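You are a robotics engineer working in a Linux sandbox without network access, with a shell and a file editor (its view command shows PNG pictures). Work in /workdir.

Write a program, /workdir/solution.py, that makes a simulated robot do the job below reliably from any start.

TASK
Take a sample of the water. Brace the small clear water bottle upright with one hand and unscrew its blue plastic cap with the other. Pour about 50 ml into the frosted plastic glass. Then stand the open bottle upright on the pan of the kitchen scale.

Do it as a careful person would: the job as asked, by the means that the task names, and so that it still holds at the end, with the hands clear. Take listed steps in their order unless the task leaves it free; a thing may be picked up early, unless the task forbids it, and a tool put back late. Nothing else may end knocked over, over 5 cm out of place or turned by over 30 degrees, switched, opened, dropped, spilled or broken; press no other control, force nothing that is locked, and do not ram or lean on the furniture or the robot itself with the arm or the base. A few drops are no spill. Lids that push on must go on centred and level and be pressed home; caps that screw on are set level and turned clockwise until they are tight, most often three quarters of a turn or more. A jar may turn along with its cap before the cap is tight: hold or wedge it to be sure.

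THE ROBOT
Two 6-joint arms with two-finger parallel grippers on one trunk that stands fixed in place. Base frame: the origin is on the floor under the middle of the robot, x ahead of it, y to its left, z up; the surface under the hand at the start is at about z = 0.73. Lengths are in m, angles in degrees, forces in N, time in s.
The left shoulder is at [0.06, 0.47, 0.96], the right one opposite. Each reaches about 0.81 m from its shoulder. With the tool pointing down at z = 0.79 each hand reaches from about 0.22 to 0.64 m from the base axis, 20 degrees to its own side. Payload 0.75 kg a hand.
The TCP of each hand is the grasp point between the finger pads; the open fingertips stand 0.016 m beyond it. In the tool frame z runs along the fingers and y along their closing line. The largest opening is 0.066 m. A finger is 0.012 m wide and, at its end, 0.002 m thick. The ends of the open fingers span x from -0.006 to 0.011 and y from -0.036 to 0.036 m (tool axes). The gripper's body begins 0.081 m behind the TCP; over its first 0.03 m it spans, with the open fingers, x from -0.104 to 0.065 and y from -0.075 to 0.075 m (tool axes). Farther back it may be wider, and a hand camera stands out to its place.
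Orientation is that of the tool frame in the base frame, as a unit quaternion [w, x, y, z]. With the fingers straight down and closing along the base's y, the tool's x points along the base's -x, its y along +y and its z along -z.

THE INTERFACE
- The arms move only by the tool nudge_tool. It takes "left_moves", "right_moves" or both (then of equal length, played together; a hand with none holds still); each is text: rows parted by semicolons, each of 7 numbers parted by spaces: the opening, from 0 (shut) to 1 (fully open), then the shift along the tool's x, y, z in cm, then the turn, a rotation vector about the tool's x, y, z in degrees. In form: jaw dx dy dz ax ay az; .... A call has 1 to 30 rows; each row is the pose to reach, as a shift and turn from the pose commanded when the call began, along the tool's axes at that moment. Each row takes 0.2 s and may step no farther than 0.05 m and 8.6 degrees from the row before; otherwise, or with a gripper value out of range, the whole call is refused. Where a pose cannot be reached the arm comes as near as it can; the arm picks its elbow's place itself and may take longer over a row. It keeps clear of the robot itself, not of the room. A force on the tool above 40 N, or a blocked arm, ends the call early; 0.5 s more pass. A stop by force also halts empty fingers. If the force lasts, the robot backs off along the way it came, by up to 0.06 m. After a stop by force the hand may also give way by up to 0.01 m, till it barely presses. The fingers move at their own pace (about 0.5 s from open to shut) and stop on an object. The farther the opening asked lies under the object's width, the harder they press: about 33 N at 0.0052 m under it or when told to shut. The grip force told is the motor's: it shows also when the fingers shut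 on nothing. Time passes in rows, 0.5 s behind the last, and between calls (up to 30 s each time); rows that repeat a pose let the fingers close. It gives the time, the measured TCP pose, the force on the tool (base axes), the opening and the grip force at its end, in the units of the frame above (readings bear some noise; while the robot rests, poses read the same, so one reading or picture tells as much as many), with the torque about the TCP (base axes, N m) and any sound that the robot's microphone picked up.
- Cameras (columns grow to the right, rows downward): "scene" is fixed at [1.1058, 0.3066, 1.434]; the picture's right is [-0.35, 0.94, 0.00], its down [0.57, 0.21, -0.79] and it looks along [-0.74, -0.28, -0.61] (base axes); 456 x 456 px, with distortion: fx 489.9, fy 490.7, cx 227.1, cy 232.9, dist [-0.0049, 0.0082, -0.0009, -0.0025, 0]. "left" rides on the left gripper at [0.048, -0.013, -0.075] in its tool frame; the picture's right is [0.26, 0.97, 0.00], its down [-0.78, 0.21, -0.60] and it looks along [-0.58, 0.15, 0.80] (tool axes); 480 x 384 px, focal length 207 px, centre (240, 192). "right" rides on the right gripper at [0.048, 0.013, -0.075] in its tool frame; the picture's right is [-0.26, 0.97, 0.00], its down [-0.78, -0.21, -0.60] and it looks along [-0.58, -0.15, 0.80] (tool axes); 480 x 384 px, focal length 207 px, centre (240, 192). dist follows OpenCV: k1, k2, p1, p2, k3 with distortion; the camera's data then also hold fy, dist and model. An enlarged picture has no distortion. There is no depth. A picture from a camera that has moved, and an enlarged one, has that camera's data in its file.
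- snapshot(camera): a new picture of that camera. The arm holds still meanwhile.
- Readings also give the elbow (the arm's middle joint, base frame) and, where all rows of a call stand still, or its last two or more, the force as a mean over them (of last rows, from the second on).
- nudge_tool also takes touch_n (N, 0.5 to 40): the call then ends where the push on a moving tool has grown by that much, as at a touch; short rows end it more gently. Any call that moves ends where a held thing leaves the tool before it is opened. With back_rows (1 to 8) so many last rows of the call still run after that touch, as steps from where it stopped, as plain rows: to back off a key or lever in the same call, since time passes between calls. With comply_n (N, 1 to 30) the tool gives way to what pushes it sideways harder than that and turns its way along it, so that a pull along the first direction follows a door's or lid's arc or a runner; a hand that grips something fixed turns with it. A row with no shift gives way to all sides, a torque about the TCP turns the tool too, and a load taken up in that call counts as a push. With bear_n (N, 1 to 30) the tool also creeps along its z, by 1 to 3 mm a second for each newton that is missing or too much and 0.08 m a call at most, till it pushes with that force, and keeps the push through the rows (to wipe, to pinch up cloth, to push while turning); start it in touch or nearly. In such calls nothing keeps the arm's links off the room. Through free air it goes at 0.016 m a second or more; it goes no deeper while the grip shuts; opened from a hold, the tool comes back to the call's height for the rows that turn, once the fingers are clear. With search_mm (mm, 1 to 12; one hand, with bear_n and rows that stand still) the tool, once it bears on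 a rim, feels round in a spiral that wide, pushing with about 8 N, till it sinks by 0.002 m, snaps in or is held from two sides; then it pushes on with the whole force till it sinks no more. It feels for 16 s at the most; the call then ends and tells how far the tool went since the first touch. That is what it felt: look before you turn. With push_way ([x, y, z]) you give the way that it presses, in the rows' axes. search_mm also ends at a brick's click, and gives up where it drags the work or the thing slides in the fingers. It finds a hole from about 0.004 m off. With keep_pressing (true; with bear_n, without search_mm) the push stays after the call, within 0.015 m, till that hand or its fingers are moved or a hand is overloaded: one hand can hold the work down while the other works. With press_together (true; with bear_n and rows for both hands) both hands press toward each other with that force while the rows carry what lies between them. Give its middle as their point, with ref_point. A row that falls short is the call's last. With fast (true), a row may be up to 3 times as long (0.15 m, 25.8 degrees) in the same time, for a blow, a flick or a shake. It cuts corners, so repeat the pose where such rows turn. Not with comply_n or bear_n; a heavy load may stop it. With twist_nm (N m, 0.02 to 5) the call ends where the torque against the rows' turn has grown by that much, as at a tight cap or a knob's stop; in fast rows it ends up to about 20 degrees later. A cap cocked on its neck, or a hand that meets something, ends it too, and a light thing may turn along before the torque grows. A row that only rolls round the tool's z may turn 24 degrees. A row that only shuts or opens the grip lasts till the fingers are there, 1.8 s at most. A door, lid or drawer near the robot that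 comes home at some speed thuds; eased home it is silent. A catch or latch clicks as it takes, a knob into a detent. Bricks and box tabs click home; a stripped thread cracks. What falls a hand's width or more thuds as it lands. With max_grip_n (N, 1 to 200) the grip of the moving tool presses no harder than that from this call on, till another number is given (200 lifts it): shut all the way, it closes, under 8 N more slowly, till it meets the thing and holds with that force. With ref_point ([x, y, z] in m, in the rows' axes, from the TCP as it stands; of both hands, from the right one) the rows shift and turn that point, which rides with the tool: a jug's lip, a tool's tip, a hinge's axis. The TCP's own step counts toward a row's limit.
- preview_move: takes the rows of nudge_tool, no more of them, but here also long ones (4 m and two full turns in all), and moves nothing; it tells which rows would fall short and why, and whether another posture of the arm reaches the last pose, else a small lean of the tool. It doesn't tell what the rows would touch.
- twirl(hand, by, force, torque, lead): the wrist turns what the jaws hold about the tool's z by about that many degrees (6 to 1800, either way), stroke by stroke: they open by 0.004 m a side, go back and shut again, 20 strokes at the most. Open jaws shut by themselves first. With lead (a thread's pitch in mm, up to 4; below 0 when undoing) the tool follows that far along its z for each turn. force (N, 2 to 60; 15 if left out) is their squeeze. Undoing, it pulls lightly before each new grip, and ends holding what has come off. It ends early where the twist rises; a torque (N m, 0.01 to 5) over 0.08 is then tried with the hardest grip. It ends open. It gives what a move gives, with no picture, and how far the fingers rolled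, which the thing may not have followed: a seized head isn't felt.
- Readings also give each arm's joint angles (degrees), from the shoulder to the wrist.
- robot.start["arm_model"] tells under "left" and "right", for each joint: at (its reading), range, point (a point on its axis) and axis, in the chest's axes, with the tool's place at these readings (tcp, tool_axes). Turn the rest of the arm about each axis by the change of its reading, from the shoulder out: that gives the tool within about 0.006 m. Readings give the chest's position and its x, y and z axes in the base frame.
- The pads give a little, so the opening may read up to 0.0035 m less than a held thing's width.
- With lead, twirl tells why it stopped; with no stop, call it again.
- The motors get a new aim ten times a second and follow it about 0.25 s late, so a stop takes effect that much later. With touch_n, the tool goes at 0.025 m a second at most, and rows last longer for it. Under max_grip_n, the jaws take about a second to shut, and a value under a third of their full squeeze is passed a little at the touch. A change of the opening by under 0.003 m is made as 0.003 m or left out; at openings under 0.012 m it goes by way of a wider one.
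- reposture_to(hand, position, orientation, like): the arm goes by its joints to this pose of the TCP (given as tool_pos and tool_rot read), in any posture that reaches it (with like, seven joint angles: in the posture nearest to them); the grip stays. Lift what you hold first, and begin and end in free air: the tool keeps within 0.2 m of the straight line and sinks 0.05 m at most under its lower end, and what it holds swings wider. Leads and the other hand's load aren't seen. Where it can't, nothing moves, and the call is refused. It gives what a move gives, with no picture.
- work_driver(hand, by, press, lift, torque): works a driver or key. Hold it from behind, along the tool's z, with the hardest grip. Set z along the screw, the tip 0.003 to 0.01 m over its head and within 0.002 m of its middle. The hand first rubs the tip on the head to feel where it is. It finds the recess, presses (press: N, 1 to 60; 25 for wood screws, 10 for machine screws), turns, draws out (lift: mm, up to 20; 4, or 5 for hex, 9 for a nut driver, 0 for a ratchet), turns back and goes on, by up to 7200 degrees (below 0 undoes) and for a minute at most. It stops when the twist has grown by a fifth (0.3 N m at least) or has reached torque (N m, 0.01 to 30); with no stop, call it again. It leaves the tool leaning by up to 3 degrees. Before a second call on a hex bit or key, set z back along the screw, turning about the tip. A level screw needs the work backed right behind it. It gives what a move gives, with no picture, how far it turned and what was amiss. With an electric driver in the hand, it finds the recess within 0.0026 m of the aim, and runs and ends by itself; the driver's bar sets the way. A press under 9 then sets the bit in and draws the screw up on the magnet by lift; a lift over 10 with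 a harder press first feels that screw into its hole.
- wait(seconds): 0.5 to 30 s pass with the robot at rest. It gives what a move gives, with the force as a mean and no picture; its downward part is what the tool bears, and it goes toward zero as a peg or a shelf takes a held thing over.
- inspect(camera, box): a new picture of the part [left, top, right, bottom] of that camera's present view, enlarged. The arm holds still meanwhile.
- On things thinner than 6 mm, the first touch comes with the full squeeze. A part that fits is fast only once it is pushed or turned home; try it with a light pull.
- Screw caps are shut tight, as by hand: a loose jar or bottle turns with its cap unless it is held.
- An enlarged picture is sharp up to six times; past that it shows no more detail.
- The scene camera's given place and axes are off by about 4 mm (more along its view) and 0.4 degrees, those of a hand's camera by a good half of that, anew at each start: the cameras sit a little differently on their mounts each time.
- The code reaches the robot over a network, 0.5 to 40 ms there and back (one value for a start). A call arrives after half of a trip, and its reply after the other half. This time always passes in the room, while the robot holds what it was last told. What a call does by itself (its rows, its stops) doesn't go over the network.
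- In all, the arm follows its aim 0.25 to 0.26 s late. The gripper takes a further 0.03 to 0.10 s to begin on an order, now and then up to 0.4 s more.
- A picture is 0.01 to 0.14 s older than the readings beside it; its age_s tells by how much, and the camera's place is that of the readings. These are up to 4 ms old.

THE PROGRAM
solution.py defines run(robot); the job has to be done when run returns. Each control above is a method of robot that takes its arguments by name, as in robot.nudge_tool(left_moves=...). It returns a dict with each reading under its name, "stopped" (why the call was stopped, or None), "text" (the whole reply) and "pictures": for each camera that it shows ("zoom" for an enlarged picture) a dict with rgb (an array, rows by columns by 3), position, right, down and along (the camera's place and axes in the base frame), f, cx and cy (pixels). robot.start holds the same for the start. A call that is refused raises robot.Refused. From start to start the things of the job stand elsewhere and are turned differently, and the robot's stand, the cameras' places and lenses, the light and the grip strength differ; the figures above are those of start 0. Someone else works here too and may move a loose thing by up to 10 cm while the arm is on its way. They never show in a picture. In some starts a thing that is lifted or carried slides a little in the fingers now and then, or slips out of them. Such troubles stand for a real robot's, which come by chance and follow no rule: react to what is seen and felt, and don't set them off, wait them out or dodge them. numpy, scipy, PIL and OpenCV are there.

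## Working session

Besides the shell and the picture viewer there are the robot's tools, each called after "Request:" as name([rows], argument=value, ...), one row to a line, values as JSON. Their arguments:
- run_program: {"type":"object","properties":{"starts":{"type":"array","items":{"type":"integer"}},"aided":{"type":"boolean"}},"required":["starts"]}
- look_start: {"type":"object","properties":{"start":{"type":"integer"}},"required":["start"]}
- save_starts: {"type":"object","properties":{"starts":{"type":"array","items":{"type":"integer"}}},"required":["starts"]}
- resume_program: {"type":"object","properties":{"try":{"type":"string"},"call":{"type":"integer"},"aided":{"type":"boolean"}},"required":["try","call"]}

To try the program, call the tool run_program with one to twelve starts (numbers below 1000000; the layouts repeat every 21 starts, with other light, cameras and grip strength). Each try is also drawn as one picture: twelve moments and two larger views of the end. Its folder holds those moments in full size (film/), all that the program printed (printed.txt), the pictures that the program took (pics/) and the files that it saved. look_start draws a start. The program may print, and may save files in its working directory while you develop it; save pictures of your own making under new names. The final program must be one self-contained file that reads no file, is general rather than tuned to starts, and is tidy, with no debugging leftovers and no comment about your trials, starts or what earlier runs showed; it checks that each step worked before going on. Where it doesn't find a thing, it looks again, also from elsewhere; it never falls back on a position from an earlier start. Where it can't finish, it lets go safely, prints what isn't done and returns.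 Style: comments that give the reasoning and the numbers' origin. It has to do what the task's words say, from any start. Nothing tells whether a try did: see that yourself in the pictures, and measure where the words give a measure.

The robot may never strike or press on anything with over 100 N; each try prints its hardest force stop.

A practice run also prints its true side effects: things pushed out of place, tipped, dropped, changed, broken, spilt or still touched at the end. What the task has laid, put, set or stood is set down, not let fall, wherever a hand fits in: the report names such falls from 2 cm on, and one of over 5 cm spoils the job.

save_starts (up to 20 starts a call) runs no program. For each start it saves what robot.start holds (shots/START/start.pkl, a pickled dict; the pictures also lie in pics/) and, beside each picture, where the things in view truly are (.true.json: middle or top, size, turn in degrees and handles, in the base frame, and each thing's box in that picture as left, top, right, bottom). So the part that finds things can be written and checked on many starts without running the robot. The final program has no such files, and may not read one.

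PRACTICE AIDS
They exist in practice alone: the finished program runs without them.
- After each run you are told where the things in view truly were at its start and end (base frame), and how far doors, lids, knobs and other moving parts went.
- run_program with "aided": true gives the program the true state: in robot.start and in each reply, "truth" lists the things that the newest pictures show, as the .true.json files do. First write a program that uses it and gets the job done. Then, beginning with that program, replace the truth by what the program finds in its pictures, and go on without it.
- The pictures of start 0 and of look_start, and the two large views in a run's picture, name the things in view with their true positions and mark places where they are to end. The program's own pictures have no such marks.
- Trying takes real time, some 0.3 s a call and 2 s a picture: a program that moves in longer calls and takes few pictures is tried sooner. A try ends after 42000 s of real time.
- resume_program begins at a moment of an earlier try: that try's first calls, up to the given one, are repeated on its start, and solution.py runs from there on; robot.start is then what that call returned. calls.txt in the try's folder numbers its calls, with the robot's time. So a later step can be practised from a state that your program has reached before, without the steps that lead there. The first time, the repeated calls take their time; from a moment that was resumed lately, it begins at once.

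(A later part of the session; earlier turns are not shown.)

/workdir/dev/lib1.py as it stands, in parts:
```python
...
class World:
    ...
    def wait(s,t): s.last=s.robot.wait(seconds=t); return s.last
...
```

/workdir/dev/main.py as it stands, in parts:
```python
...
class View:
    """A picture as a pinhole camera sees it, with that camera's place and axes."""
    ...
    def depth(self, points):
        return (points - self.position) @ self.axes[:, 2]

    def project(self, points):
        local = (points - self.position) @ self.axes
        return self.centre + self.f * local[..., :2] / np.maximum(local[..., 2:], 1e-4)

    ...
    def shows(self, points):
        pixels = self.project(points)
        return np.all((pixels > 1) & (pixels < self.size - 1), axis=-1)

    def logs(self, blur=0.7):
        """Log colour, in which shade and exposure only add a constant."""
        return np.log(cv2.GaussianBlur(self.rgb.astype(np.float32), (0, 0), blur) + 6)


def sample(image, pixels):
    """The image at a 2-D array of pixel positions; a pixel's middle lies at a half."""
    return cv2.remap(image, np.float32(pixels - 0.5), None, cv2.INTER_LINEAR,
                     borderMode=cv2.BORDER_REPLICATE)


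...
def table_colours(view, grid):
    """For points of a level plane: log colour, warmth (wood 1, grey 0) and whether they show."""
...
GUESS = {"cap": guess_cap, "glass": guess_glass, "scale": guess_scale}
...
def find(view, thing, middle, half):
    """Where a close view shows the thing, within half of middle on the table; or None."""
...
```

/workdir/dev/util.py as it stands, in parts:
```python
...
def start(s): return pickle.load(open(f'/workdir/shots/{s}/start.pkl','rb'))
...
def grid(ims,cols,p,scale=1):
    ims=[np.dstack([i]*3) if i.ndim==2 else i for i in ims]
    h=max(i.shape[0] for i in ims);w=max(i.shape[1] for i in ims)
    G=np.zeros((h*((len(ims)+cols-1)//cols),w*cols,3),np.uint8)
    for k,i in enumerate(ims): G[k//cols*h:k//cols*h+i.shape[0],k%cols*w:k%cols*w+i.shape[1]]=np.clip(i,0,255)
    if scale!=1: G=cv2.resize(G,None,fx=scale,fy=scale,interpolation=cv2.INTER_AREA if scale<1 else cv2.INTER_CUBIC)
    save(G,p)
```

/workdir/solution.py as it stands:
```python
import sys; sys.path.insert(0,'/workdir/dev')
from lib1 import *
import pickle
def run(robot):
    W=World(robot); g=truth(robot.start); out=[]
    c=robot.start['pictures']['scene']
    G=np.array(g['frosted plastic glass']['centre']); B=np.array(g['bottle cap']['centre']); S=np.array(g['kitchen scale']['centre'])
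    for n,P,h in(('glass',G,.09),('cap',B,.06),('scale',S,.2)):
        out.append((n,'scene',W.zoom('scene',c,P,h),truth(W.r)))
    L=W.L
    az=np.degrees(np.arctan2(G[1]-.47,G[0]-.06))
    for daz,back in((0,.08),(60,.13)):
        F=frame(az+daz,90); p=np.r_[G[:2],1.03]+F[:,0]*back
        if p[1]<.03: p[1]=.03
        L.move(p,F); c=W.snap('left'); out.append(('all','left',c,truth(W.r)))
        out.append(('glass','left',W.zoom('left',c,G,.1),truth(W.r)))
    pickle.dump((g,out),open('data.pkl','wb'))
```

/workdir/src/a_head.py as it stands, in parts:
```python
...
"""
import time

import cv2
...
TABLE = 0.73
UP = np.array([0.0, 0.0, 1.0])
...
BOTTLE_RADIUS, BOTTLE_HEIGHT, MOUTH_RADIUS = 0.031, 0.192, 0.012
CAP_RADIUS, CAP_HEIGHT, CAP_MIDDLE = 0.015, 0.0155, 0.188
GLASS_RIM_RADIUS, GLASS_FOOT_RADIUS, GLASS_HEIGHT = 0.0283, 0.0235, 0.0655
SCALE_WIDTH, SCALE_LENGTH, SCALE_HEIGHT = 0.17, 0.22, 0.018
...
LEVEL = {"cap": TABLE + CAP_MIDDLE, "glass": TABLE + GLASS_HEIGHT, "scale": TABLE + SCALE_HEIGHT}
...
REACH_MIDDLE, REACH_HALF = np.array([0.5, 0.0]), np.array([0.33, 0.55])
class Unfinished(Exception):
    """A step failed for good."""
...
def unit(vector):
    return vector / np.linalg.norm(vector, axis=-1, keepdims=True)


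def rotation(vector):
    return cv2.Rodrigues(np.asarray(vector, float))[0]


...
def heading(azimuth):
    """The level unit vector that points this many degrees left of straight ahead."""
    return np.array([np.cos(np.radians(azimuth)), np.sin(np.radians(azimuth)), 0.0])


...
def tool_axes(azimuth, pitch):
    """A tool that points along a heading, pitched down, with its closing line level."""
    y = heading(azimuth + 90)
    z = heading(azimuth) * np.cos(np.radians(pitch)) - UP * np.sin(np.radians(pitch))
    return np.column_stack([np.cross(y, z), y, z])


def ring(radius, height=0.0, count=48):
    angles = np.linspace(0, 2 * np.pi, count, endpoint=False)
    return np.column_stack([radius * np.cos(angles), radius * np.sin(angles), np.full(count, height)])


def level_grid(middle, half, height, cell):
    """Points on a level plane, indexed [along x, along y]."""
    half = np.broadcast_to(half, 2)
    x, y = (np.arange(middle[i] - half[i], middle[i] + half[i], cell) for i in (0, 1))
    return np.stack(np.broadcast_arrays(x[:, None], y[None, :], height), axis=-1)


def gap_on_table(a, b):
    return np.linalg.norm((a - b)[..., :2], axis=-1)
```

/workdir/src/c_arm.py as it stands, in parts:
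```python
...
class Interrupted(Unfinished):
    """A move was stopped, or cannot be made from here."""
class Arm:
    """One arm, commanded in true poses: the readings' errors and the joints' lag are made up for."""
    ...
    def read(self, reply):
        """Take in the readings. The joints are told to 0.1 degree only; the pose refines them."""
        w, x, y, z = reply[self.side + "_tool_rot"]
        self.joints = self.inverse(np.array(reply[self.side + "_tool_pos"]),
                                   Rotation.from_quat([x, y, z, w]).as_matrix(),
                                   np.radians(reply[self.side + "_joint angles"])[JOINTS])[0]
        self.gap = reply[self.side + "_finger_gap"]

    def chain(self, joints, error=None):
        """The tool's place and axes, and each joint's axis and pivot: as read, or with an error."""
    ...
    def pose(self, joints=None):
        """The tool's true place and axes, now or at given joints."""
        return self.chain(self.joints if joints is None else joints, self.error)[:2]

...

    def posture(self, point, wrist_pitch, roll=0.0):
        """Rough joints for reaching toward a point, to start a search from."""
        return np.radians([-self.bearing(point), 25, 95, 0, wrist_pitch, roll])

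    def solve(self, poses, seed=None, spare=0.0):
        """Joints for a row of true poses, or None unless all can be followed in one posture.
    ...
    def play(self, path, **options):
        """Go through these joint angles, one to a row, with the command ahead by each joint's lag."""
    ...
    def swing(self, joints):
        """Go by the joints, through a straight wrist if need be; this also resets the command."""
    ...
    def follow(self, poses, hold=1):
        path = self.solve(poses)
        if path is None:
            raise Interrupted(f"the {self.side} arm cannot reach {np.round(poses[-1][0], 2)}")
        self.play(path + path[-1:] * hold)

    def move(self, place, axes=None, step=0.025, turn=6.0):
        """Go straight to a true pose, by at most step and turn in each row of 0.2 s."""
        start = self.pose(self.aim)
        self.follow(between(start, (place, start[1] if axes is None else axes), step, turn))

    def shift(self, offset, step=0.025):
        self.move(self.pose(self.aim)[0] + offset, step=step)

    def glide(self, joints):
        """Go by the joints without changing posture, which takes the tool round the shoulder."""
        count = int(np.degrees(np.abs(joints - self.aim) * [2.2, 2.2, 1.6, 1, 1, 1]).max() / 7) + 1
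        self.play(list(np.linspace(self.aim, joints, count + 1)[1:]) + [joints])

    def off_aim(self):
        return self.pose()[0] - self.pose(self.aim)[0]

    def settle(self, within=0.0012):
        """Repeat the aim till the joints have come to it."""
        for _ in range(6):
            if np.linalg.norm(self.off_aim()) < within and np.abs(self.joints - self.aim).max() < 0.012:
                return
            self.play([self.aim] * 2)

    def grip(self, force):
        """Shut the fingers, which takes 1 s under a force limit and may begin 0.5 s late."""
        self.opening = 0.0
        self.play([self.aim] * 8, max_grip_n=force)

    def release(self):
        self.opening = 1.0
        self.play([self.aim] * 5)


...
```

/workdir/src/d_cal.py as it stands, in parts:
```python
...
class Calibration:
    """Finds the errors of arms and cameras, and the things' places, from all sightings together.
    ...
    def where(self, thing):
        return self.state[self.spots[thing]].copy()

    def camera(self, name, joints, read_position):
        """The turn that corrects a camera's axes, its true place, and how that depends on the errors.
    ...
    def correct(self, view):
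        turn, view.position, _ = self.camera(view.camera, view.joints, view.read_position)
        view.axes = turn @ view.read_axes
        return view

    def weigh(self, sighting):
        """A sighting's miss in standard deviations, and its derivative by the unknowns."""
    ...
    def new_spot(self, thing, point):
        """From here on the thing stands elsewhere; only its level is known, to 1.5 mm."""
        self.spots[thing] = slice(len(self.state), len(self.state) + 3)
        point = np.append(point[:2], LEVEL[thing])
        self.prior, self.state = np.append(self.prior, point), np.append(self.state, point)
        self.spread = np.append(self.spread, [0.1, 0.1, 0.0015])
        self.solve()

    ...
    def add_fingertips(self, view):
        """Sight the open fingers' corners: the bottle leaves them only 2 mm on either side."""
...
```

View /workdir/dev/v.png

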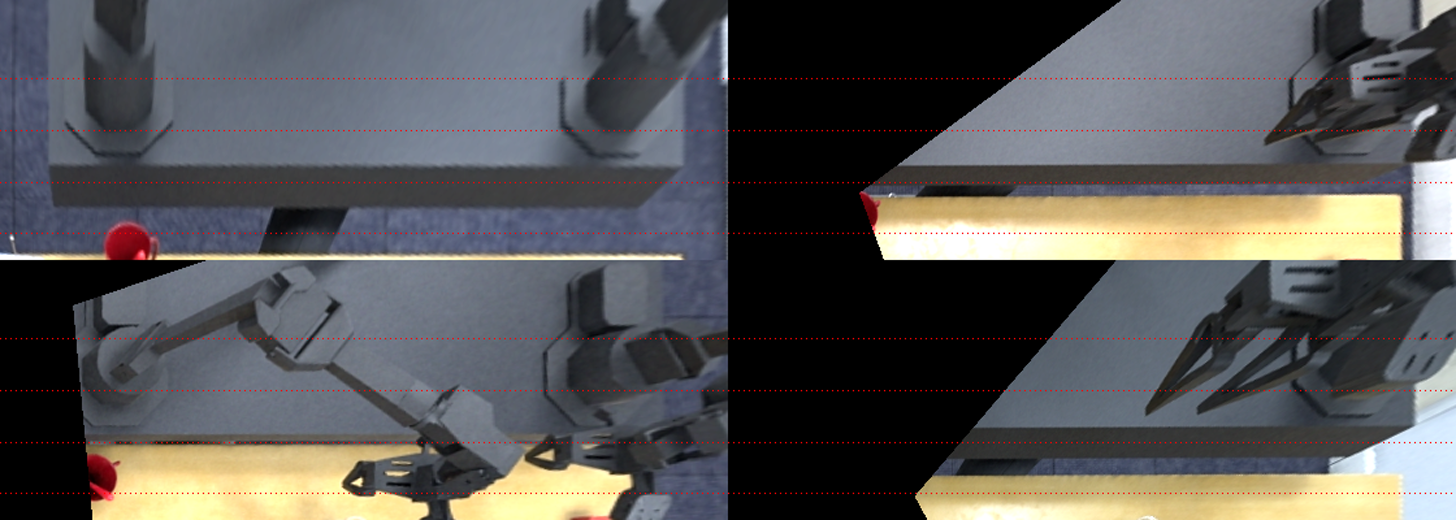

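```bash
cd /workdir/src; python - <<'E'
s=open('c_arm.py').read()
a='''    def posture(self, point, wrist_pitch, roll=0.0):
        """Rough joints for reaching toward a point, to start a search from."""
        return np.radians([-self.bearing(point), 25, 95, 0, wrist_pitch, roll])
'''
b='''    def posture(self, point, wrist_pitch):
        """Rough joints for reaching toward a point, to start a search from."""
        return np.radians([self.bearing(point) * np.sign(self.spins[0, 2]), 25, 95, 0, wrist_pitch, 0])

    def from_above(self, place, pitch=90.0, roll=0.0, spare=0.0):
        """Joints that point the tool down and outward at a place, the wrist rolled left; or None."""
        path = self.solve([(place, tool_axes(self.bearing(place), pitch))], self.posture(place, 60), spare)
        if path is None:
            return None
        _, axes, spins, _ = self.chain(path[0])
        return np.append(path[0][:5], np.radians(roll) * -np.sign(spins[5] @ axes[:, 2]))
'''
assert a in s; s=s.replace(a,b); open('c_arm.py','w').write(s)
s=open('a_head.py').read(); s=s.replace('import time\n','import copy\nimport itertools\nimport time\n'); open('a_head.py','w').write(s)
E
cat > e_bench.py <<'E'
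# ---------------------------------------------------------------------------------- looking round

SAFE_HEIGHT = TABLE + 0.30  # clears the bottle by 9 cm, which allows for an uncalibrated hand
OUTLINE_RADIUS = {"cap": CAP_RADIUS, "glass": GLASS_RIM_RADIUS, "scale": SCALE_LENGTH / 2}


class Bench:
    """The robot, and what it knows of the table."""

    def __init__(self, robot):
        self.robot, self.arms, self.now = robot, {}, robot.start["time_s"]
        self.left, self.right = Arm(self, "left"), Arm(self, "right")
        self.arms = {"left": self.left, "right": self.right}
        self.calibration = Calibration(self.arms)
        self.where = self.calibration.where
        self.first = {name: self.view(name, picture) for name, picture in robot.start["pictures"].items()}
        self.overviews = list(self.first.values())

    def call(self, control, **arguments):
        try:
            reply = getattr(self.robot, control)(**arguments)
        except self.robot.Refused as refusal:
            raise Interrupted(f"{control} was refused: {refusal}") from None
        self.now = reply["time_s"]
        for arm in self.arms.values():
            arm.read(reply)
        return reply

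    def view(self, camera, picture):
        joints = self.arms[camera].joints if camera in self.arms else None
        return self.calibration.correct(View(picture, camera, joints))

    def outlook(self, camera, joints=None):
        """A camera's geometry, now or at given joints, without taking a picture."""
        view = copy.copy(self.first[camera])
        if camera in self.arms:
            arm = self.arms[camera]
            view.joints = arm.joints if joints is None else joints
            place, axes = arm.chain(view.joints)[:2]
            view.read_position, view.read_axes = place + axes @ arm.eye, axes @ arm.eye_axes
        return self.calibration.correct(view)

    def snapshot(self, camera):
        return self.view(camera, self.call("snapshot", camera=camera)["pictures"][camera])

    def close_up(self, camera, point, half):
        """An enlarged picture that reaches half to each side of a point; None if that is out of view."""
        view = self.outlook(camera)
        if not view.shows(point):
            return None
        pixel, reach = view.project(point), max(half * view.f / view.depth(point), 24)
        box = np.clip([pixel - reach, pixel + reach], 0, view.size).astype(int).ravel().tolist()
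        return self.view(camera, self.call("inspect", camera=camera, box=box)["pictures"]["zoom"])

    def in_sight(self, arm, joints, thing):
        """Whether the hand's camera would show the thing whole, past or between the open fingers."""
        points = self.where(thing) + ring(OUTLINE_RADIUS[thing] + 0.012, count=8)
        place, axes = arm.pose(joints)
        rays = (points - place) @ axes - arm.eye
        at_tips = arm.eye + rays * (FINGERTIP[2] - arm.eye[2]) / np.maximum(rays[:, 2:], 1e-4)
        free = (np.abs(at_tips[:, 1]) < FINGERTIP[1] - 0.003) | (at_tips[:, 0] > FINGERTIP[0] + 0.006)
        return np.all(free & self.outlook(arm.side, joints).shows(points))

    def sight(self, camera, thing, near=None, half=0.05):
        """Look for a thing round a place, by default its last one, and take the sighting in."""
        near = self.where(thing) if near is None else near
        view = self.close_up(camera, near, OUTLINE_RADIUS[thing] + half + 0.01)
        point = None if view is None else find(view, thing, near, half)
        if point is not None:
            self.calibration.add(view, thing, point)
        return point is not None

    def search(self, camera, thing, view=None):
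        """Look for a thing at its last place, then all over a camera's view."""
        if thing in self.calibration.spots and self.sight(camera, thing):
            return True
        tried = []
        for guess in GUESS[thing](view or self.snapshot(camera), REACH_MIDDLE, REACH_HALF):
            if len(tried) < 4 and np.all(np.abs(guess[:2] - REACH_MIDDLE) < REACH_HALF) and all(
                    gap_on_table(guess, other) > 0.03 for other in tried):
                if self.sight(camera, thing, guess):
                    return True
                tried.append(guess)
        return False

    def locate(self, thing, arms, view=None):
        """Find a thing with the scene camera, or else from above with these free hands."""
        if self.search("scene", thing, view):
            return
        for arm in arms:
            inward = arm.bearing(np.append(REACH_MIDDLE, 0))
            if thing in self.calibration.spots:
                inward = arm.bearing(self.where(thing))
            for swivel, reach, pitch in ((0, 0.45, 90), (0, 0.58, 65), (-22, 0.5, 75), (22, 0.5, 75)):
                place = np.append((arm.shoulder + reach * heading(inward + swivel))[:2], SAFE_HEIGHT + 0.04)
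                joints = arm.from_above(place, pitch)
                if joints is not None and self.clear_of_other_hand(arm, place):
                    arm.glide(joints)
                    if self.search(arm.side, thing):
                        self.park(arm)
                        return
            self.park(arm)
        raise Unfinished(f"the {thing} is nowhere to be seen")

    def clear_of_other_hand(self, arm, place):
        """A hand with its camera reaches 0.13 m from its axis."""
        other = self.left if arm is self.right else self.right
        return gap_on_table(place, other.pose()[0]) > 0.29

    def park(self, arm):
        """Raise a hand that points down and draw it in, where it hides least from the scene camera."""
        rise = SAFE_HEIGHT - arm.pose(arm.aim)[0][2]
        if rise > 0.03:
            arm.shift(UP * rise)
        eye, outward = self.outlook("scene").position, np.sign(arm.shoulder[1])
        lines = [unit(self.where(thing) - eye) for thing in self.calibration.spots] or [unit(UP * TABLE - eye)]

        def openness(joints):
            place, _, _, pivots = arm.chain(joints)
            parts = np.array([place, (place + pivots[4]) / 2, pivots[4], pivots[3], pivots[2]]) - eye
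            return min(0.17, min(np.linalg.norm(np.cross(parts, line), axis=1).min() for line in lines))

        places = [np.append((arm.shoulder + 0.3 * heading(outward * swivel))[:2], SAFE_HEIGHT + 0.02)
                  for swivel in (-10, 15, 40, 65)]
        arm.glide(max((arm.from_above(place) for place in places), key=openness))

    def survey(self, arm, views):
        """Calibrate a hand by looking at cap and glass from the postures that tell the most."""
        cap, glass = arm.bearing(self.where("cap")), arm.bearing(self.where("glass"))
        choices = []
        for bearing, (reach, pitch) in itertools.product(
                np.linspace(min(cap, glass) - 10, max(cap, glass) + 10, 5),
                ((0.32, 90), (0.42, 90), (0.51, 90), (0.45, 65), (0.6, 65))):
            place = np.append((arm.shoulder + reach * heading(bearing))[:2], SAFE_HEIGHT)
            joints = arm.from_above(place, pitch, spare=5)
            if joints is not None and self.clear_of_other_hand(arm, place):
                choices += [np.append(joints[:5], np.radians(roll)) for roll in range(-135, 136, 45)]
        for _ in range(views + 3):
            seen = [[thing for thing in ("cap", "glass") if self.in_sight(arm, joints, thing)] for joints in choices]
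            best = np.argmax([self.calibration.worth(arm, *choice) for choice in zip(choices, seen)])
            arm.glide(choices.pop(best))
            self.overviews.append(self.snapshot(arm.side))
            self.calibration.add_fingertips(self.overviews[-1])
            found = False
            for thing in seen[best]:
                # The fixed camera first: a thing that someone has moved must not pass for an arm's error.
                self.sight("scene", thing, half=0.11)
                found |= self.sight(arm.side, thing, half=0.07)
            views -= found
            if views == 0:
                return self.park(arm)
        raise Unfinished(f"the {arm.side} camera does not show cap and glass well enough to guide the hand")


class FreeTable:
    """Where the table is bare: some picture shows wood there. Anything else counts as a thing."""

    CELL = 0.01

    def __init__(self, bench):
        self.glass = bench.where("glass")
        self.grid = level_grid(REACH_MIDDLE, REACH_HALF + 0.1, TABLE, self.CELL)
        bare = np.zeros(self.grid.shape[:2], bool)
        for view in bench.overviews:
            _, warmth, seen = table_colours(bench.calibration.correct(view), self.grid)
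            near = np.linalg.norm(self.grid - view.position, axis=-1) < (2.0 if view.camera == "scene" else 0.65)
            bare |= seen & near & (warmth > 0.5) & (warmth < 1.45)  # yellow paint is twice as warm
        # The bottle is going to leave its spot, and glass and scale are reckoned with by their shapes.
        bare |= (gap_on_table(self.grid, bench.where("cap")) < 0.06) | (gap_on_table(self.grid, self.glass) < 0.05)
        bare = cv2.morphologyEx(np.uint8(bare), cv2.MORPH_CLOSE, np.ones((2, 2), np.uint8))
        low = bare | (gap_on_table(self.grid, bench.where("scale")) < 0.165)
        self.to_any, self.to_tall = (cv2.distanceTransform(mask, cv2.DIST_L2, 5) * self.CELL for mask in (bare, low))

    def look_up(self, distances, points):
        cells = np.round((points[..., :2] - self.grid[0, 0, :2]) / self.CELL).astype(int)
        cells = np.clip(cells, 0, np.array(distances.shape) - 1)
        return distances[cells[..., 0], cells[..., 1]]

    def room(self, points):
        """How far it is from points on the table to the nearest thing."""
        return np.minimum(self.look_up(self.to_any, points), gap_on_table(points, self.glass) - GLASS_RIM_RADIUS)

    def clearance(self, points):
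        """How near points in the air come to anything; things not known are taken as 5 cm high."""
        x, z = points[:, 0], points[:, 2]
        return min(np.min(z - LEVEL["scale"]),
                   np.maximum(x - 0.19, z - 0.855).min(),  # the robot's own platform
                   np.maximum(gap_on_table(points, self.glass) - GLASS_RIM_RADIUS, z - LEVEL["glass"]).min(),
                   np.maximum(self.look_up(self.to_tall, points) - self.CELL, z - TABLE - 0.05).min())


def box_points(x, y, z):
    return np.array(list(itertools.product(*(np.linspace(low, high, int((high - low) / 0.03) + 2)
                                             for low, high in (x, y, z)))))


# Fingers, the gripper's body with its cameras, and the wrist, in tool axes.
HAND = np.vstack([box_points((-0.012, 0.012), (-0.05, 0.05), (-0.06, 0.016)),
                  box_points((-0.104, 0.065), (-0.075, 0.075), (-0.111, -0.081)),
                  box_points((-0.045, 0.045), (-0.045, 0.045), (-0.24, -0.13))])


E
cat > g_job.py <<'E'
# ---------------------------------------------------------------------------------- the job

BODY_FORCE, CAP_FORCE = 20, 25  # N: enough for a hand-tight cap; the thin bottle gets no more
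GRIP_HEIGHT = 0.105  # on the label, as near the water's middle as the camera below the hand allows
GRIP_PITCH = 5
CAP_REACH = 0.011  # the cap's middle beyond the TCP, so that the fingertips miss the neck's ring
CARRY_HEIGHT = 0.013  # of the shut bottle's foot, so that it stays standing should it slip


class Job:
    def __init__(self, robot):
        self.bench = Bench(robot)
        self.left, self.right, self.where = self.bench.left, self.bench.right, self.bench.where
        self.left_is_level = False
        self.foot = self.axis = None  # of the bottle, in the left tool's axes while it is held

    # ------------------------------------------------------------------ getting ready

    def look_round(self):
        bench = self.bench
        missing = [thing for thing in LEVEL if not bench.search("scene", thing, bench.first["scene"])]
        for arm in (self.left, self.right):
            bench.park(arm)
            bench.overviews.append(bench.snapshot(arm.side))
        bench.overviews.append(bench.snapshot("scene"))
        for thing in missing:
            bench.locate(thing, (self.left, self.right), bench.overviews[-1])
        bench.survey(self.left, 4)
        bench.survey(self.right, 3)

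    def grip_pose(self, cap, azimuth, back=0.0, rise=0.0):
        """The left hand level at the bottle under this cap, its pads 5 mm past the widest line."""
        axes = tool_axes(azimuth, GRIP_PITCH)
        return np.append(cap[:2], TABLE + GRIP_HEIGHT + rise) + heading(azimuth) * (0.005 - back), axes

    def approach(self, table, cap):
        """The best azimuth for the left hand to take a bottle that stands here, and its worth.

        The right hand has to reach the cap straight from above, or it could not turn it.
        """
        best = (None, -np.inf)
        if self.right.from_above(cap + UP * 0.09, spare=6) is None:
            return best
        for swivel in (0, 10, -10, 20, -20, 30, -30):
            azimuth = self.left.bearing(cap) + swivel
            poses = [self.grip_pose(cap, azimuth, back) for back in (0.0, 0.045, 0.09)]
            room = min(table.clearance((place + HAND @ axes.T) + UP * 0.0) for place, axes in poses)
            worth = min(room, 0.028) - 0.0002 * abs(swivel)
            if room > 0.015 and worth > best[1] and self.left.solve(
                    poses + [self.grip_pose(cap, azimuth, rise=0.1), self.grip_pose(cap, azimuth, 0.14, 0.2)],
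                    self.left.posture(cap, -50), spare=10):
                best = (azimuth, worth)
        return best

    def work_spot(self, table):
        """The nearest bare spot, with a clear way to it, where both hands can work on the bottle."""
        cap, best = self.where("cap"), (None, -np.inf)
        spots = level_grid(REACH_MIDDLE, REACH_HALF, LEVEL["cap"], 0.025).reshape(-1, 3)
        spots = spots[(table.room(spots) > BOTTLE_RADIUS + 0.035) & (gap_on_table(spots, self.right.shoulder) < 0.52)
                      & (gap_on_table(spots, self.left.shoulder) < 0.74)]
        for spot in spots[np.argsort(gap_on_table(spots, cap))]:
            toll = 0.04 * gap_on_table(spot, cap)  # 1 cm of clearance is worth a way of 25 cm
            way = table.room(np.linspace(cap, spot, 30))
            if 0.028 - toll > best[1] and way.min() > min(BOTTLE_RADIUS + 0.02, way[0] - 0.003):
                worth = self.approach(table, spot)[1] - toll
                if worth > best[1]:
                    best = (spot, worth)
        if best[0] is None:
            raise Unfinished("there is no free spot where both hands reach the bottle")
        return best[0]

    def take_cap(self, pitch, roll, force):
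        """Shut the right hand on the cap, correcting by its camera on the way down.

        Returns False, with the hand above the bottle, if the cap is not where it was expected.
        """
        arm, bench, planned = self.right, self.bench, self.where("cap")
        above = arm.from_above(planned + UP * 0.1, pitch, roll)
        if above is None:
            return False
        arm.glide(above)
        axes = arm.pose(above)[1]
        for rise in (0.1, 0.04, 0.0):
            arm.move(self.where("cap") - axes[:, 2] * CAP_REACH + UP * rise * 0.9, axes, step=0.012)
            arm.settle(0.001 + 0.04 * rise)
            if not bench.sight("right", "cap", half=0.04) or gap_on_table(self.where("cap"), planned) > 0.025:
                arm.move(*arm.pose(above))
                return False
        arm.move(self.where("cap") - axes[:, 2] * CAP_REACH, axes)
        arm.settle()
        arm.grip(force)
        if not self.holds_cap():
            arm.release()
            arm.move(*arm.pose(above))
            return False
        return True

    def holds_cap(self):
        return abs(self.right.gap - 2 * CAP_RADIUS) < 0.006

    def move_bottle(self, spot):
        """Carry the shut bottle by its cap, just clear of the table."""
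        arm, cap = self.right, self.where("cap")
        pitch = next((pitch for pitch in range(90, 35, -5)
                      if arm.from_above(cap + UP * 0.1, pitch, spare=10) is not None
                      and arm.from_above(spot + UP * 0.1, pitch, spare=10) is not None), None)
        if pitch is None:
            raise Unfinished("the bottle is out of the right hand's reach")
        if not self.take_cap(pitch, 0, CAP_FORCE):
            return
        axes = tool_axes(arm.bearing(spot), pitch)
        place = spot - axes[:, 2] * CAP_REACH
        try:
            arm.shift(UP * CARRY_HEIGHT, step=0.005)
            arm.settle(0.003)
            arm.move(place + UP * CARRY_HEIGHT, axes, step=0.012)
            arm.move(place - UP * 0.002, step=0.004)
            arm.settle(0.003)
        finally:
            arm.release()
            place, axes = arm.pose()
            self.bench.calibration.new_spot("cap", place + axes[:, 2] * CAP_REACH)
            arm.shift(UP * 0.06, step=0.015)
        self.bench.sight("right", "cap")

    # ------------------------------------------------------------------ bracing and opening

    def level_left_hand(self, azimuth):
        """Turn the left hand from pointing down to level, high above the table."""
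        place = np.append((self.left.shoulder + 0.46 * heading(azimuth / 2))[:2], SAFE_HEIGHT + 0.03)
        self.left.swing(self.left.solve([(place, tool_axes(azimuth / 2, GRIP_PITCH))], self.left.posture(place, -50))[0])
        self.left_is_level = True

    def grip_bottle(self, azimuth):
        """Bring the left hand round the bottle and shut it. False if something has moved meanwhile."""
        arm, bench = self.left, self.bench
        cap, glass = self.where("cap"), self.where("glass")
        if not self.left_is_level:
            self.level_left_hand(azimuth)
        waiting = arm.solve([self.grip_pose(cap, azimuth, 0.14, 0.2)], arm.posture(cap, -50))[0]
        arm.glide(waiting)
        for back, rise in ((0.14, 0.12), (0.09, 0.0), (0.06, 0.0)):
            arm.move(*self.grip_pose(self.where("cap"), azimuth, back, rise), step=0.02)
            arm.settle(0.0012 + 0.05 * rise)
            if rise:
                bench.sight("scene", "glass", half=0.11)
            if (not bench.sight("left", "cap") or gap_on_table(self.where("cap"), cap) > 0.02
                    or gap_on_table(self.where("glass"), glass) > 0.015):
                arm.move(*arm.pose(waiting))
                return False
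        cap = self.where("cap")
        arm.move(*self.grip_pose(cap, azimuth, 0.055))
        arm.settle(0.0008)
        arm.move(*self.grip_pose(cap, azimuth), step=0.006)
        arm.settle(0.002)
        arm.grip(BODY_FORCE)
        # The thin wall gives by about 1 cm under the pads.
        if not 0.042 < arm.gap < 2 * BOTTLE_RADIUS + 0.002:
            arm.release()
            arm.move(*self.grip_pose(cap, azimuth, 0.09), step=0.008)
            arm.move(*arm.pose(waiting))
            return False
        place, axes = arm.pose()
        self.foot, self.axis = (np.append(cap[:2], TABLE) - place) @ axes, UP @ axes
        return True

    def brace(self):
        """End with the left hand holding the bottle on the table, where the right can reach its cap."""
        for attempt in range(6):
            if attempt:
                self.bench.locate("cap", (self.right,))
                self.bench.locate("glass", (self.right,))
            table = FreeTable(self.bench)
            azimuth = self.approach(table, self.where("cap"))[0]
            try:
                if azimuth is None:
                    if self.left_is_level:
                        self.level_left_hand(0.0)
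                    self.move_bottle(self.work_spot(table))
                    self.bench.park(self.right)
                elif self.grip_bottle(azimuth):
                    return
            except Interrupted as trouble:
                print("trying again:", trouble)
                self.bench.park(self.right)
        raise Unfinished("the left hand got no hold of the bottle")

    def unscrew(self):
        """Turn the cap left by nearly the wrist's whole range, till a light pull lifts it off."""
        arm, force = self.right, CAP_FORCE
        self.bench.calibration.new_spot("cap", self.where("cap"))  # the grip may have shifted it a little
        for _ in range(5):
            if not self.take_cap(90, -160, force):
                continue
            place, axes = arm.pose(arm.aim)
            # The thread lifts the cap by about 2.5 mm in a turn.
            arm.follow([(place + UP * 0.0025 * angle / 360, rotation(UP * np.radians(angle)) @ axes)
                        for angle in np.linspace(0, 320, 44)[1:]])
            before, held = arm.pose()[0], self.left.pose()[0]
            arm.shift(UP * 0.012, step=0.003)
            arm.play([arm.aim] * 2)
            parted = (arm.pose()[0] - before - (self.left.pose()[0] - held))[2]
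            if self.holds_cap() and parted > 0.007:
                arm.shift(UP * 0.05, step=0.012)
                return
            arm.move(before, step=0.004)
            arm.release()
            arm.shift(UP * 0.09)
            force = 33
        raise Unfinished("the cap does not come off")

    def lay_cap_down(self):
        """Set the cap on bare table, far enough off for the hand's camera mount to miss the bottle."""
        arm, table, bottle = self.right, FreeTable(self.bench), self.where("cap")
        spots = level_grid(REACH_MIDDLE, REACH_HALF, TABLE + CAP_HEIGHT / 2 + CAP_REACH, 0.02).reshape(-1, 3)
        reach = gap_on_table(spots, arm.shoulder)
        spots = spots[(reach > 0.3) & (reach < 0.5) & (spots[:, 0] > 0.31) & (gap_on_table(spots, bottle) > 0.2)
                      & (spots[:, 1] < bottle[1])]
        spot = spots[np.argmax(np.minimum(table.room(spots), 0.13) - 0.1 * gap_on_table(spots, bottle))]
        if table.room(spot) < 0.05:
            raise Unfinished("there is no room for the cap")
        arm.glide(arm.from_above(np.append(spot[:2], arm.pose(arm.aim)[0][2])))
        arm.move(spot + UP * 0.02)
        arm.settle(0.003)
        arm.move(spot - UP * 0.002, step=0.005)
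        arm.play([arm.aim] * 2)
        arm.release()
        self.bench.park(arm)

    # ------------------------------------------------------------------ the open bottle

    def upright(self, azimuth):
        """Axes of the left tool that point it along this azimuth with the bottle plumb."""
        axes = tool_axes(azimuth, GRIP_PITCH)
        return Rotation.align_vectors([UP], [axes @ self.axis])[0].as_matrix() @ axes

    def standing(self, foot, azimuth):
        """The left tool's pose for the bottle plumb with its foot at a place."""
        axes = self.upright(azimuth)
        return foot - axes @ self.foot, axes

    def pouring(self, plan, tilt):
        """The left tool's pose for the bottle tilted by so much with its lip over the glass."""
        toward, azimuth = plan
        way, angle = heading(toward), np.radians(tilt)
        turn = rotation(np.cross(UP, way) * angle)
        # The lip keeps 26 mm above the rim, or as much more as the foot needs to stay 35 mm above
        # the table. It stops 5 mm short of the middle, because the stream arcs forward.
        foot_drop = BOTTLE_HEIGHT * np.cos(angle) + (BOTTLE_RADIUS - MOUTH_RADIUS) * np.sin(angle)
        lip = np.append(self.where("glass")[:2], max(LEVEL["glass"] + 0.026, TABLE + 0.035 + foot_drop)) - 0.005 * way
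        axes = turn @ self.upright(azimuth)
        return lip - turn @ way * MOUTH_RADIUS - axes @ (self.foot + BOTTLE_HEIGHT * self.axis), axes

    def plan_pour(self):
        """The way to tip the bottle, and the tool's azimuth before tipping, that leave most room.

        The bottle tips to the hand's right, which is mostly a roll of the wrist. Tipping it partly
        forward as well raises the gripper's wide body away from the table.
        """
        table, glass, best = FreeTable(self.bench), self.where("glass"), (None, -np.inf)
        for swivel, forward in itertools.product((0, 12, -12, 24, -24, 36, -36), (25, 35, 45)):
            azimuth = self.left.bearing(glass) + 10 + swivel
            plan = (azimuth - 90 + forward, azimuth)
            poses = [self.pouring(plan, tilt) for tilt in (START_TILT, 55, 70, 85, LAST_TILT)]
            hand = min(table.clearance(place + HAND @ axes.T) for place, axes in poses)
            foot = min(table.clearance(place + axes @ self.foot + ring(BOTTLE_RADIUS, count=12) @ rotation(
                np.cross(UP, axes @ self.axis) * np.pi / 2.5).T) for place, axes in poses)
            worth = min(hand, 0.025) + min(foot, 0.015) - 0.0001 * (abs(swivel) + forward)
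            if hand > 0.005 and worth > best[1] and self.left.solve(
                    [self.beside_glass(plan)] + poses, self.left.posture(glass, -50), spare=6):
                best = (plan, worth)
        if best[0] is None:
            raise Unfinished("the left hand cannot pour where the glass stands")
        return best[0]

    def beside_glass(self, plan):
        """The bottle upright and carried above the glass's height, from where it is tipped."""
        foot = np.append(self.where("glass")[:2], TABLE + 0.1) - 0.075 * heading(plan[0])
        return self.standing(foot, plan[1])

    def carry(self, pose):
        """Move the open bottle upright, at 8 cm a second, which keeps the water calm."""
        self.left.move(*pose, step=0.016, turn=4)

    def watch(self, plan):
        """Put the right hand's camera 0.36 m from the glass, looking in past the rim at 48 degrees."""
        arm, glass = self.right, self.where("glass")
        for pitch, swivel in itertools.product(range(90, 30, -10), (0, 15, -15)):
            bearing = arm.bearing(glass) + swivel
            eye = np.append(glass[:2], TABLE + 0.03) - 0.36 * tool_axes(bearing, 48)[:, 2]
            axes = tool_axes(bearing, pitch)
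            path = arm.solve([(eye - axes @ arm.eye, axes)], arm.posture(glass, 60), spare=4)
            if path and self.bench.in_sight(arm, path[0], "glass"):
                arm.glide(path[0])
                return arm.settle(0.004)
        raise Unfinished("the right hand's camera cannot be brought to the glass")

    def bring_to_glass(self):
        """Lift the bottle and end with it beside the glass, and the right camera on the glass."""
        bench = self.bench
        self.left.shift(UP * 0.1, step=0.012)
        for _ in range(4):
            bench.search("scene", "glass")
            glass, plan = self.where("glass"), self.plan_pour()
            self.carry(self.beside_glass(plan))
            self.watch(plan)
            if bench.search("right", "glass") and gap_on_table(self.where("glass"), glass) < 0.015:
                return plan
            bench.park(self.right)
        raise Unfinished("the glass is not to be found under the bottle")

    def stand_on_scale(self):
        arm, bench = self.left, self.bench
        for _ in range(3):
            bench.locate("scale", (self.right,))
            pan = self.where("scale")
            azimuth = arm.bearing(pan)
            self.carry(self.standing(np.append(pan[:2], TABLE + 0.1), azimuth))
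            bench.sight("scene", "scale", half=0.11)
            if gap_on_table(self.where("scale"), pan) < 0.015:
                break
        self.set_down(self.where("scale"), azimuth)

    def set_down(self, foot, azimuth):
        """Lower the bottle till its foot bears, let go and draw the hand straight back."""
        arm = self.left
        self.carry(self.standing(foot + UP * 0.025, azimuth))
        arm.settle(0.002)
        arm.move(*self.standing(foot - UP * 0.004, azimuth), step=0.004)
        arm.play([arm.aim] * 2)
        arm.release()
        self.foot = None
        arm.shift(-0.09 * heading(azimuth) + UP * 0.01, step=0.008)
        arm.shift(-0.04 * heading(azimuth) + UP * 0.15)

    def run(self):
        self.look_round()
        self.brace()
        self.unscrew()
        self.lay_cap_down()
        plan = self.bring_to_glass()
        self.pour(plan)
        self.left.move(*self.beside_glass(plan), step=0.015, turn=5)
        self.bench.park(self.right)
        self.stand_on_scale()


START_TILT, LAST_TILT = 40, 100


def run(robot):
    try:
        Job(robot).run()
    except Unfinished as trouble:
        print("not done:", trouble)
E
cd ..; cat > dev/wrap.py <<'E'

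# ======================= development only =======================
import pickle, traceback, sys
np.set_printoptions(suppress=True,precision=4,linewidth=220)
DEV={'truth':{}, 'views':[], 'job':None}
LOG=open('log.txt','w')
def log(*a): print(*a,file=LOG,flush=True)
def mm(v): return np.round(np.asarray(v)*1000,1)
_call=Bench.call
def call(self,control,**k):
    r=_call(self,control,**k); DEV['n']=DEV.get('n',0)+1; DEV['last']=r
    for t in r.get('truth',[]) or []: DEV['truth'][t['name']]=dict(t,time=r['time_s'])
    t=[l for l in r['text'].split('\n') if l and not l.startswith(('time_s','left_','right_','chest','left joints allow','right joints allow'))]
    if t and control not in('snapshot','inspect'): log('   TEXT',DEV['n'],t)
    return r
Bench.call=call
def true_of(thing):
    g=DEV['truth']
    try:
        if thing=='glass': return np.array(g['frosted plastic glass']['centre'])+[0,0,.0325]
        if thing=='scale': return np.array(g['kitchen scale pan']['top'])
        return np.array(g['still water bottle']['centre'])+[0,0,.092]
    except KeyError: return np.full(3,np.nan)
_sight=Bench.sight
def sight(self,camera,thing,near=None,half=0.05):
    n=len(self.calibration.state); r=_sight(self,camera,thing,near,half); c=self.calibration
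    log(f"#{DEV['n']} t={self.now:.1f} sight {camera} {thing} {r}",*( ['NEW' if len(c.state)>n else '','miss',np.round(np.linalg.norm(c.weigh(c.sightings[-1])[0]),1),'err',mm(self.where(thing)-true_of(thing))] if r else []))
    return r
Bench.sight=sight
def traced(cls,name,arm=False):
    f=getattr(cls,name)
    def g(self,*a,**k):
        b=self if isinstance(self,Bench) else self.bench
        if not arm: log(f"#{DEV.get('n')} t={b.now:.1f} >> {name}",*[getattr(x,'side',x) for x in a if not isinstance(x,(View,FreeTable))])
        r=f(self,*a,**k)
        if arm:
            log(f"#{DEV.get('n')} t={b.now:.1f}   {self.side[0]}.{name} at {mm(self.pose()[0]).round()} off {mm(self.off_aim())} dq {np.degrees(self.joints-self.aim).round(1)} sag {np.degrees(self.sag).round(1)} gap {self.gap} F {DEV['last'][self.side+'_contact_force']} q {np.degrees(self.joints).round()}")
        else:
            t=DEV['truth'].get('still water bottle',{})
            log(f"#{DEV.get('n')} t={b.now:.1f} << {name}",r,'bottle',t.get('centre'),t.get('yaw'),t.get('tilt'),'@',t.get('time'))
        return r
    setattr(cls,name,g)
for n in('move','settle','grip','release','glide','swing'): traced(Arm,n,True)
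for n in('survey','locate'): traced(Bench,n)
for n in('work_spot','take_cap','move_bottle','grip_bottle','unscrew','lay_cap_down','plan_pour','bring_to_glass','stand_on_scale'): traced(Job,n)
def held(job,tag):
    """left picture plus, when aided, the bottle's true place against where it is believed"""
    v=job.bench.snapshot('left'); t=DEV['truth'].get('still water bottle')
    if job.foot is None: return
    p,R=job.left.pose(); mid=p+R@(job.foot+.096*job.axis); a=R@job.axis
    log('HELD',tag,'#',DEV['n'],'gap',job.left.gap,*(['true-believed',mm(np.array(t['centre'])-mid),'in tool',mm((np.array(t['centre'])-mid)@R),'tilt',t['tilt'],'believed',np.degrees(np.arccos(a[2])).round(1)] if t else []))
    DEV['views'].append((tag,v,(p,R),job.foot,job.axis,t))
def after(name):
    f=getattr(Job,name)
    def g(self,*a,**k):
        r=f(self,*a,**k); held(self,name); return r
    setattr(Job,name,g)
for n in('brace','unscrew','carry'): after(n)
_run=run
def run(robot):
    for t in robot.start.get('truth',[]) or []: DEV['truth'][t['name']]=t
    try: _run(robot)
    finally:
        pickle.dump([(t,v.__dict__,*r) for t,v,*r in DEV['views']],open('views.pkl','wb'))
E
cat > dev/pour0.py <<'E'
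def pour(self,plan):
    b=self.bench; L=self.left; G=self.where('glass'); P=np.append(G[:2],TABLE+.035); seq=[]
    L.move(*self.pouring(plan,START_TILT),step=.012,turn=5); L.settle(.003); held(self,'40')
    def shot(tag):
        v=b.close_up('right',P,.06); p,R=L.pose(); seq.append((tag,b.now,np.degrees(np.arccos((R@self.axis)[2])),v.__dict__,DEV['last']['pictures']['zoom']['age_s'])); return v
    def blue(v):
        l=sample(v.logs(2),v.project(level_grid(G,.012,TABLE+.004,.001))); return np.mean(l[...,2]-l[...,0]),np.mean(l)
    ref=blue(shot('ref')); tilt=START_TILT; hist=[]
    while tilt<LAST_TILT:
        tilt+=2; L.follow([self.pouring(plan,tilt)],hold=0); v=shot('ramp'); x=blue(v); log('ramp',tilt,b.now,round(seq[-1][2],1),np.round(np.array(x)-ref,3))
        hist.append(x[0])
        if x[0]-(np.median(hist[-4:-1]) if len(hist)>1 else ref[0])>.035: break
    tilt+=1.5; L.follow([self.pouring(plan,tilt)],hold=0)
    for k in range(10): shot('hold'); time.sleep(.2)
    log('back at',b.now)
    L.follow([self.pouring(plan,tilt-d) for d in(7,14)],hold=0); shot('back')
    for k in range(4): time.sleep(.5); shot('still')
    held(self,'back'); b.close_up('scene',P,.06); seq.append(('scene',b.now,0,b.close_up('scene',P,.06).__dict__,0))
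    L.follow([self.pouring(plan,t) for t in np.linspace(tilt-14,START_TILT,8)])
    pickle.dump((G,plan,seq),open('pour.pkl','wb'))
Job.pour=pour
E
cat > dev/build.sh <<'E'
#!/bin/bash
cd /workdir; cat src/[a-y]_*.py > dev/main.py; cat dev/main.py "$@" > solution.py
E
dev/build.sh dev/wrap.py dev/pour0.py; python -c "import ast;ast.parse(open('solution.py').read())"
```

```text
(no output)
```

Request:
run_program(starts=[8,0], aided=true)

```text
start 8: the program crashed; ended at 0 s after 1 calls; force stops 0; side effects: none; picture: runs/013_start8/film.png
truly, at the start (base frame, m): still water bottle middle [0.37, -0.118, 0.826], turned -98.0 degrees; frosted plastic glass middle [0.464, 0.132, 0.763], turned 48.0 degrees; kitchen scale pan top [0.61, 0.118, 0.748], turned 0.0 degrees; bottle cap middle [0.37, -0.118, 0.918], turned -98.0 degrees; plastic spoon middle [0.267, -0.446, 0.785], turned -149.0 degrees; large plastic mug middle [0.251, -0.439, 0.773], turned 120.0 degrees
truly, at the end (base frame, m): still water bottle middle [0.37, -0.118, 0.826], turned -98.0 degrees; frosted plastic glass middle [0.464, 0.132, 0.763], turned 48.0 degrees; kitchen scale pan top [0.61, 0.118, 0.748], turned 0.0 degrees; bottle cap middle [0.37, -0.118, 0.918], turned -98.0 degrees; plastic spoon middle [0.267, -0.446, 0.785], turned -149.0 degrees; large plastic mug middle [0.251, -0.439, 0.773], turned 120.0 degrees
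Traceback (most recent call last):
  File "solution.py", line 1259, in run
    try: _run(robot)
         ~~~~^^^^^^^
  File "solution.py", line 1195, in run
    Job(robot).run()
    ~~~~~~~~~~~~~~^^
  File "solution.py", line 1179, in run
    self.look_round()
    ~~~~~~~~~~~~~~~^^
  File "solution.py", line 863, in look_round
    missing = [thing for thing in LEVEL if not bench.search("scene", thing, bench.first["scene"])]
                                               ~~~~~~~~~~~~^^^^^^^^^^^^^^^^^^^^^^^^^^^^^^^^^^^^^^
  File "solution.py", line 721, in search
    if self.sight(camera, thing, guess):
       ~~~~~~~~~~^^^^^^^^^^^^^^^^^^^^^^
  File "solution.py", line 1223, in sight
    n=len(self.calibration.state); r=_sight(self,camera,thing,near,half); c=self.calibration
                                     ~~~~~~^^^^^^^^^^^^^^^^^^^^^^^^^^^^^
  File "solution.py", line 707, in sight
    view = self.close_up(camera, near, OUTLINE_RADIUS[thing] + half + 0.01)
  File "solution.py", line 693, in close_up
    return self.view(camera, self.call("inspect", camera=camera, box=box)["pictures"]["zoom"])
                             ~~~~~~~~~^^^^^^^^^^^^^^^^^^^^^^^^^^^^^^^^^^^
  File "solution.py", line 1208, in call
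    r=_call(self,control,**k); DEV['n']=DEV.get('n',0)+1; DEV['last']=r
  File "solution.py", line 664, in call
    self.now = reply["time_s"]
               ~~~~~^^^^^^^^^^
KeyError: 'time_s'

start 0: the program crashed; ended at 0 s after 1 calls; force stops 0; side effects: none; picture: runs/013_start0/film.png
truly, at the start (base frame, m): still water bottle middle [0.479, -0.165, 0.826], turned -103.0 degrees; frosted plastic glass middle [0.501, 0.269, 0.763], turned -34.0 degrees; kitchen scale pan top [0.66, 0.118, 0.748], turned 0.0 degrees; bottle cap middle [0.479, -0.165, 0.918], turned -103.0 degrees; plastic spoon middle [0.317, -0.446, 0.785], turned -149.0 degrees; large plastic mug middle [0.301, -0.44, 0.773], turned 120.0 degrees; kitchen scale middle [0.66, 0.1, 0.739], turned 0.0 degrees; wooden cube middle [0.605, 0.345, 0.75], turned -78.0 degrees
truly, at the end (base frame, m): still water bottle middle [0.479, -0.165, 0.826], turned -103.0 degrees; frosted plastic glass middle [0.501, 0.269, 0.763], turned -34.0 degrees; kitchen scale pan top [0.66, 0.118, 0.748], turned 0.0 degrees; bottle cap middle [0.479, -0.165, 0.918], turned -103.0 degrees; plastic spoon middle [0.317, -0.446, 0.785], turned -149.0 degrees; large plastic mug middle [0.301, -0.44, 0.773], turned 120.0 degrees; kitchen scale middle [0.66, 0.1, 0.739], turned 0.0 degrees; wooden cube middle [0.605, 0.345, 0.75], turned -78.0 degrees
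Traceback (most recent call last):
  File "solution.py", line 1259, in run
    try: _run(robot)
         ~~~~^^^^^^^
  File "solution.py", line 1195, in run
    Job(robot).run()
    ~~~~~~~~~~~~~~^^
  File "solution.py", line 1179, in run
    self.look_round()
    ~~~~~~~~~~~~~~~^^
  File "solution.py", line 863, in look_round
    missing = [thing for thing in LEVEL if not bench.search("scene", thing, bench.first["scene"])]
                                               ~~~~~~~~~~~~^^^^^^^^^^^^^^^^^^^^^^^^^^^^^^^^^^^^^^
  File "solution.py", line 721, in search
    if self.sight(camera, thing, guess):
       ~~~~~~~~~~^^^^^^^^^^^^^^^^^^^^^^
  File "solution.py", line 1223, in sight
    n=len(self.calibration.state); r=_sight(self,camera,thing,near,half); c=self.calibration
                                     ~~~~~~^^^^^^^^^^^^^^^^^^^^^^^^^^^^^
  File "solution.py", line 707, in sight
    view = self.close_up(camera, near, OUTLINE_RADIUS[thing] + half + 0.01)
  File "solution.py", line 693, in close_up
    return self.view(camera, self.call("inspect", camera=camera, box=box)["pictures"]["zoom"])
                             ~~~~~~~~~^^^^^^^^^^^^^^^^^^^^^^^^^^^^^^^^^^^
  File "solution.py", line 1208, in call
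    r=_call(self,control,**k); DEV['n']=DEV.get('n',0)+1; DEV['last']=r
  File "solution.py", line 664, in call
    self.now = reply["time_s"]
               ~~~~~^^^^^^^^^^
KeyError: 'time_s'
```

```bash
cd /workdir; wc -l src/*; cat > solution.py <<'E'
import time
def run(robot):
    print([k for k in robot.start])
    r=robot.snapshot(camera='left'); print([k for k in r],r['text'][:600])
    r=robot.inspect(camera='left',box=[10,10,100,100]); print([k for k in r],r['text'][:600])
    for k in range(3):
        t0=time.time(); p0=time.process_time(); m0=time.monotonic()
        a=robot.wait(seconds=.5)['time_s']
        for i in range(4): robot.inspect(camera='left',box=[10,10,100,100]); time.sleep(.25*k)
        b=robot.wait(seconds=.5)['time_s']; print(k,a,b,time.time()-t0,time.process_time()-p0,time.monotonic()-m0)
E
```

```text
   83 src/a_head.py
  222 src/b_see.py
  190 src/c_arm.py
  145 src/d_cal.py
  202 src/e_bench.py
  355 src/g_job.py
 1197 total
```

Request:
run_program(starts=[8], aided=true)

```text
start 8: the program ran to its end; ended at 9 s after 20 calls; force stops 0; side effects: none; picture: runs/014_start8/film.png
truly, at the start (base frame, m): still water bottle middle [0.37, -0.118, 0.826], turned -98.0 degrees; frosted plastic glass middle [0.464, 0.132, 0.763], turned 48.0 degrees; kitchen scale pan top [0.61, 0.118, 0.748], turned 0.0 degrees; bottle cap middle [0.37, -0.118, 0.918], turned -98.0 degrees; plastic spoon middle [0.267, -0.446, 0.785], turned -149.0 degrees; large plastic mug middle [0.251, -0.439, 0.773], turned 120.0 degrees
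truly, at the end (base frame, m): still water bottle middle [0.37, -0.118, 0.826], turned -98.0 degrees; frosted plastic glass middle [0.464, 0.132, 0.763], turned 48.0 degrees; kitchen scale pan top [0.61, 0.118, 0.748], turned 0.0 degrees; bottle cap middle [0.37, -0.118, 0.918], turned -98.0 degrees; plastic spoon middle [0.267, -0.446, 0.785], turned -149.0 degrees; large plastic mug middle [0.251, -0.439, 0.773], turned 120.0 degrees
['stopped', 'text', 'time_s', 'left_tool_pos', 'left_tool_rot', 'left_contact_force', 'left_torque', 'left_finger_gap', 'left_finger_force', 'left_joint angles', 'left_elbow', 'right_tool_pos', 'right_tool_rot', 'right_contact_force', 'right_torque', 'right_finger_gap', 'right_finger_force', 'right_joint angles', 'right_elbow', 'chest position', 'chest axes', 'truth', 'pictures', 'arm_model']
['stopped', 'text', 'taken', 'truth', 'pictures'] taken
['stopped', 'text', '4.27 times; it has an f, cx and cy of its own', 'truth', 'pictures'] 4.27 times; it has an f, cx and cy of its own
0 1.0 2.1 2.227903127670288 0.030226032999999985 2.2279030730005616
1 3.1 5.1 3.9746713638305664 0.031163122000000015 3.9746762530012347
2 6.1 9.2 6.0748960971832275 0.03233198600000001 6.074899724999341
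```

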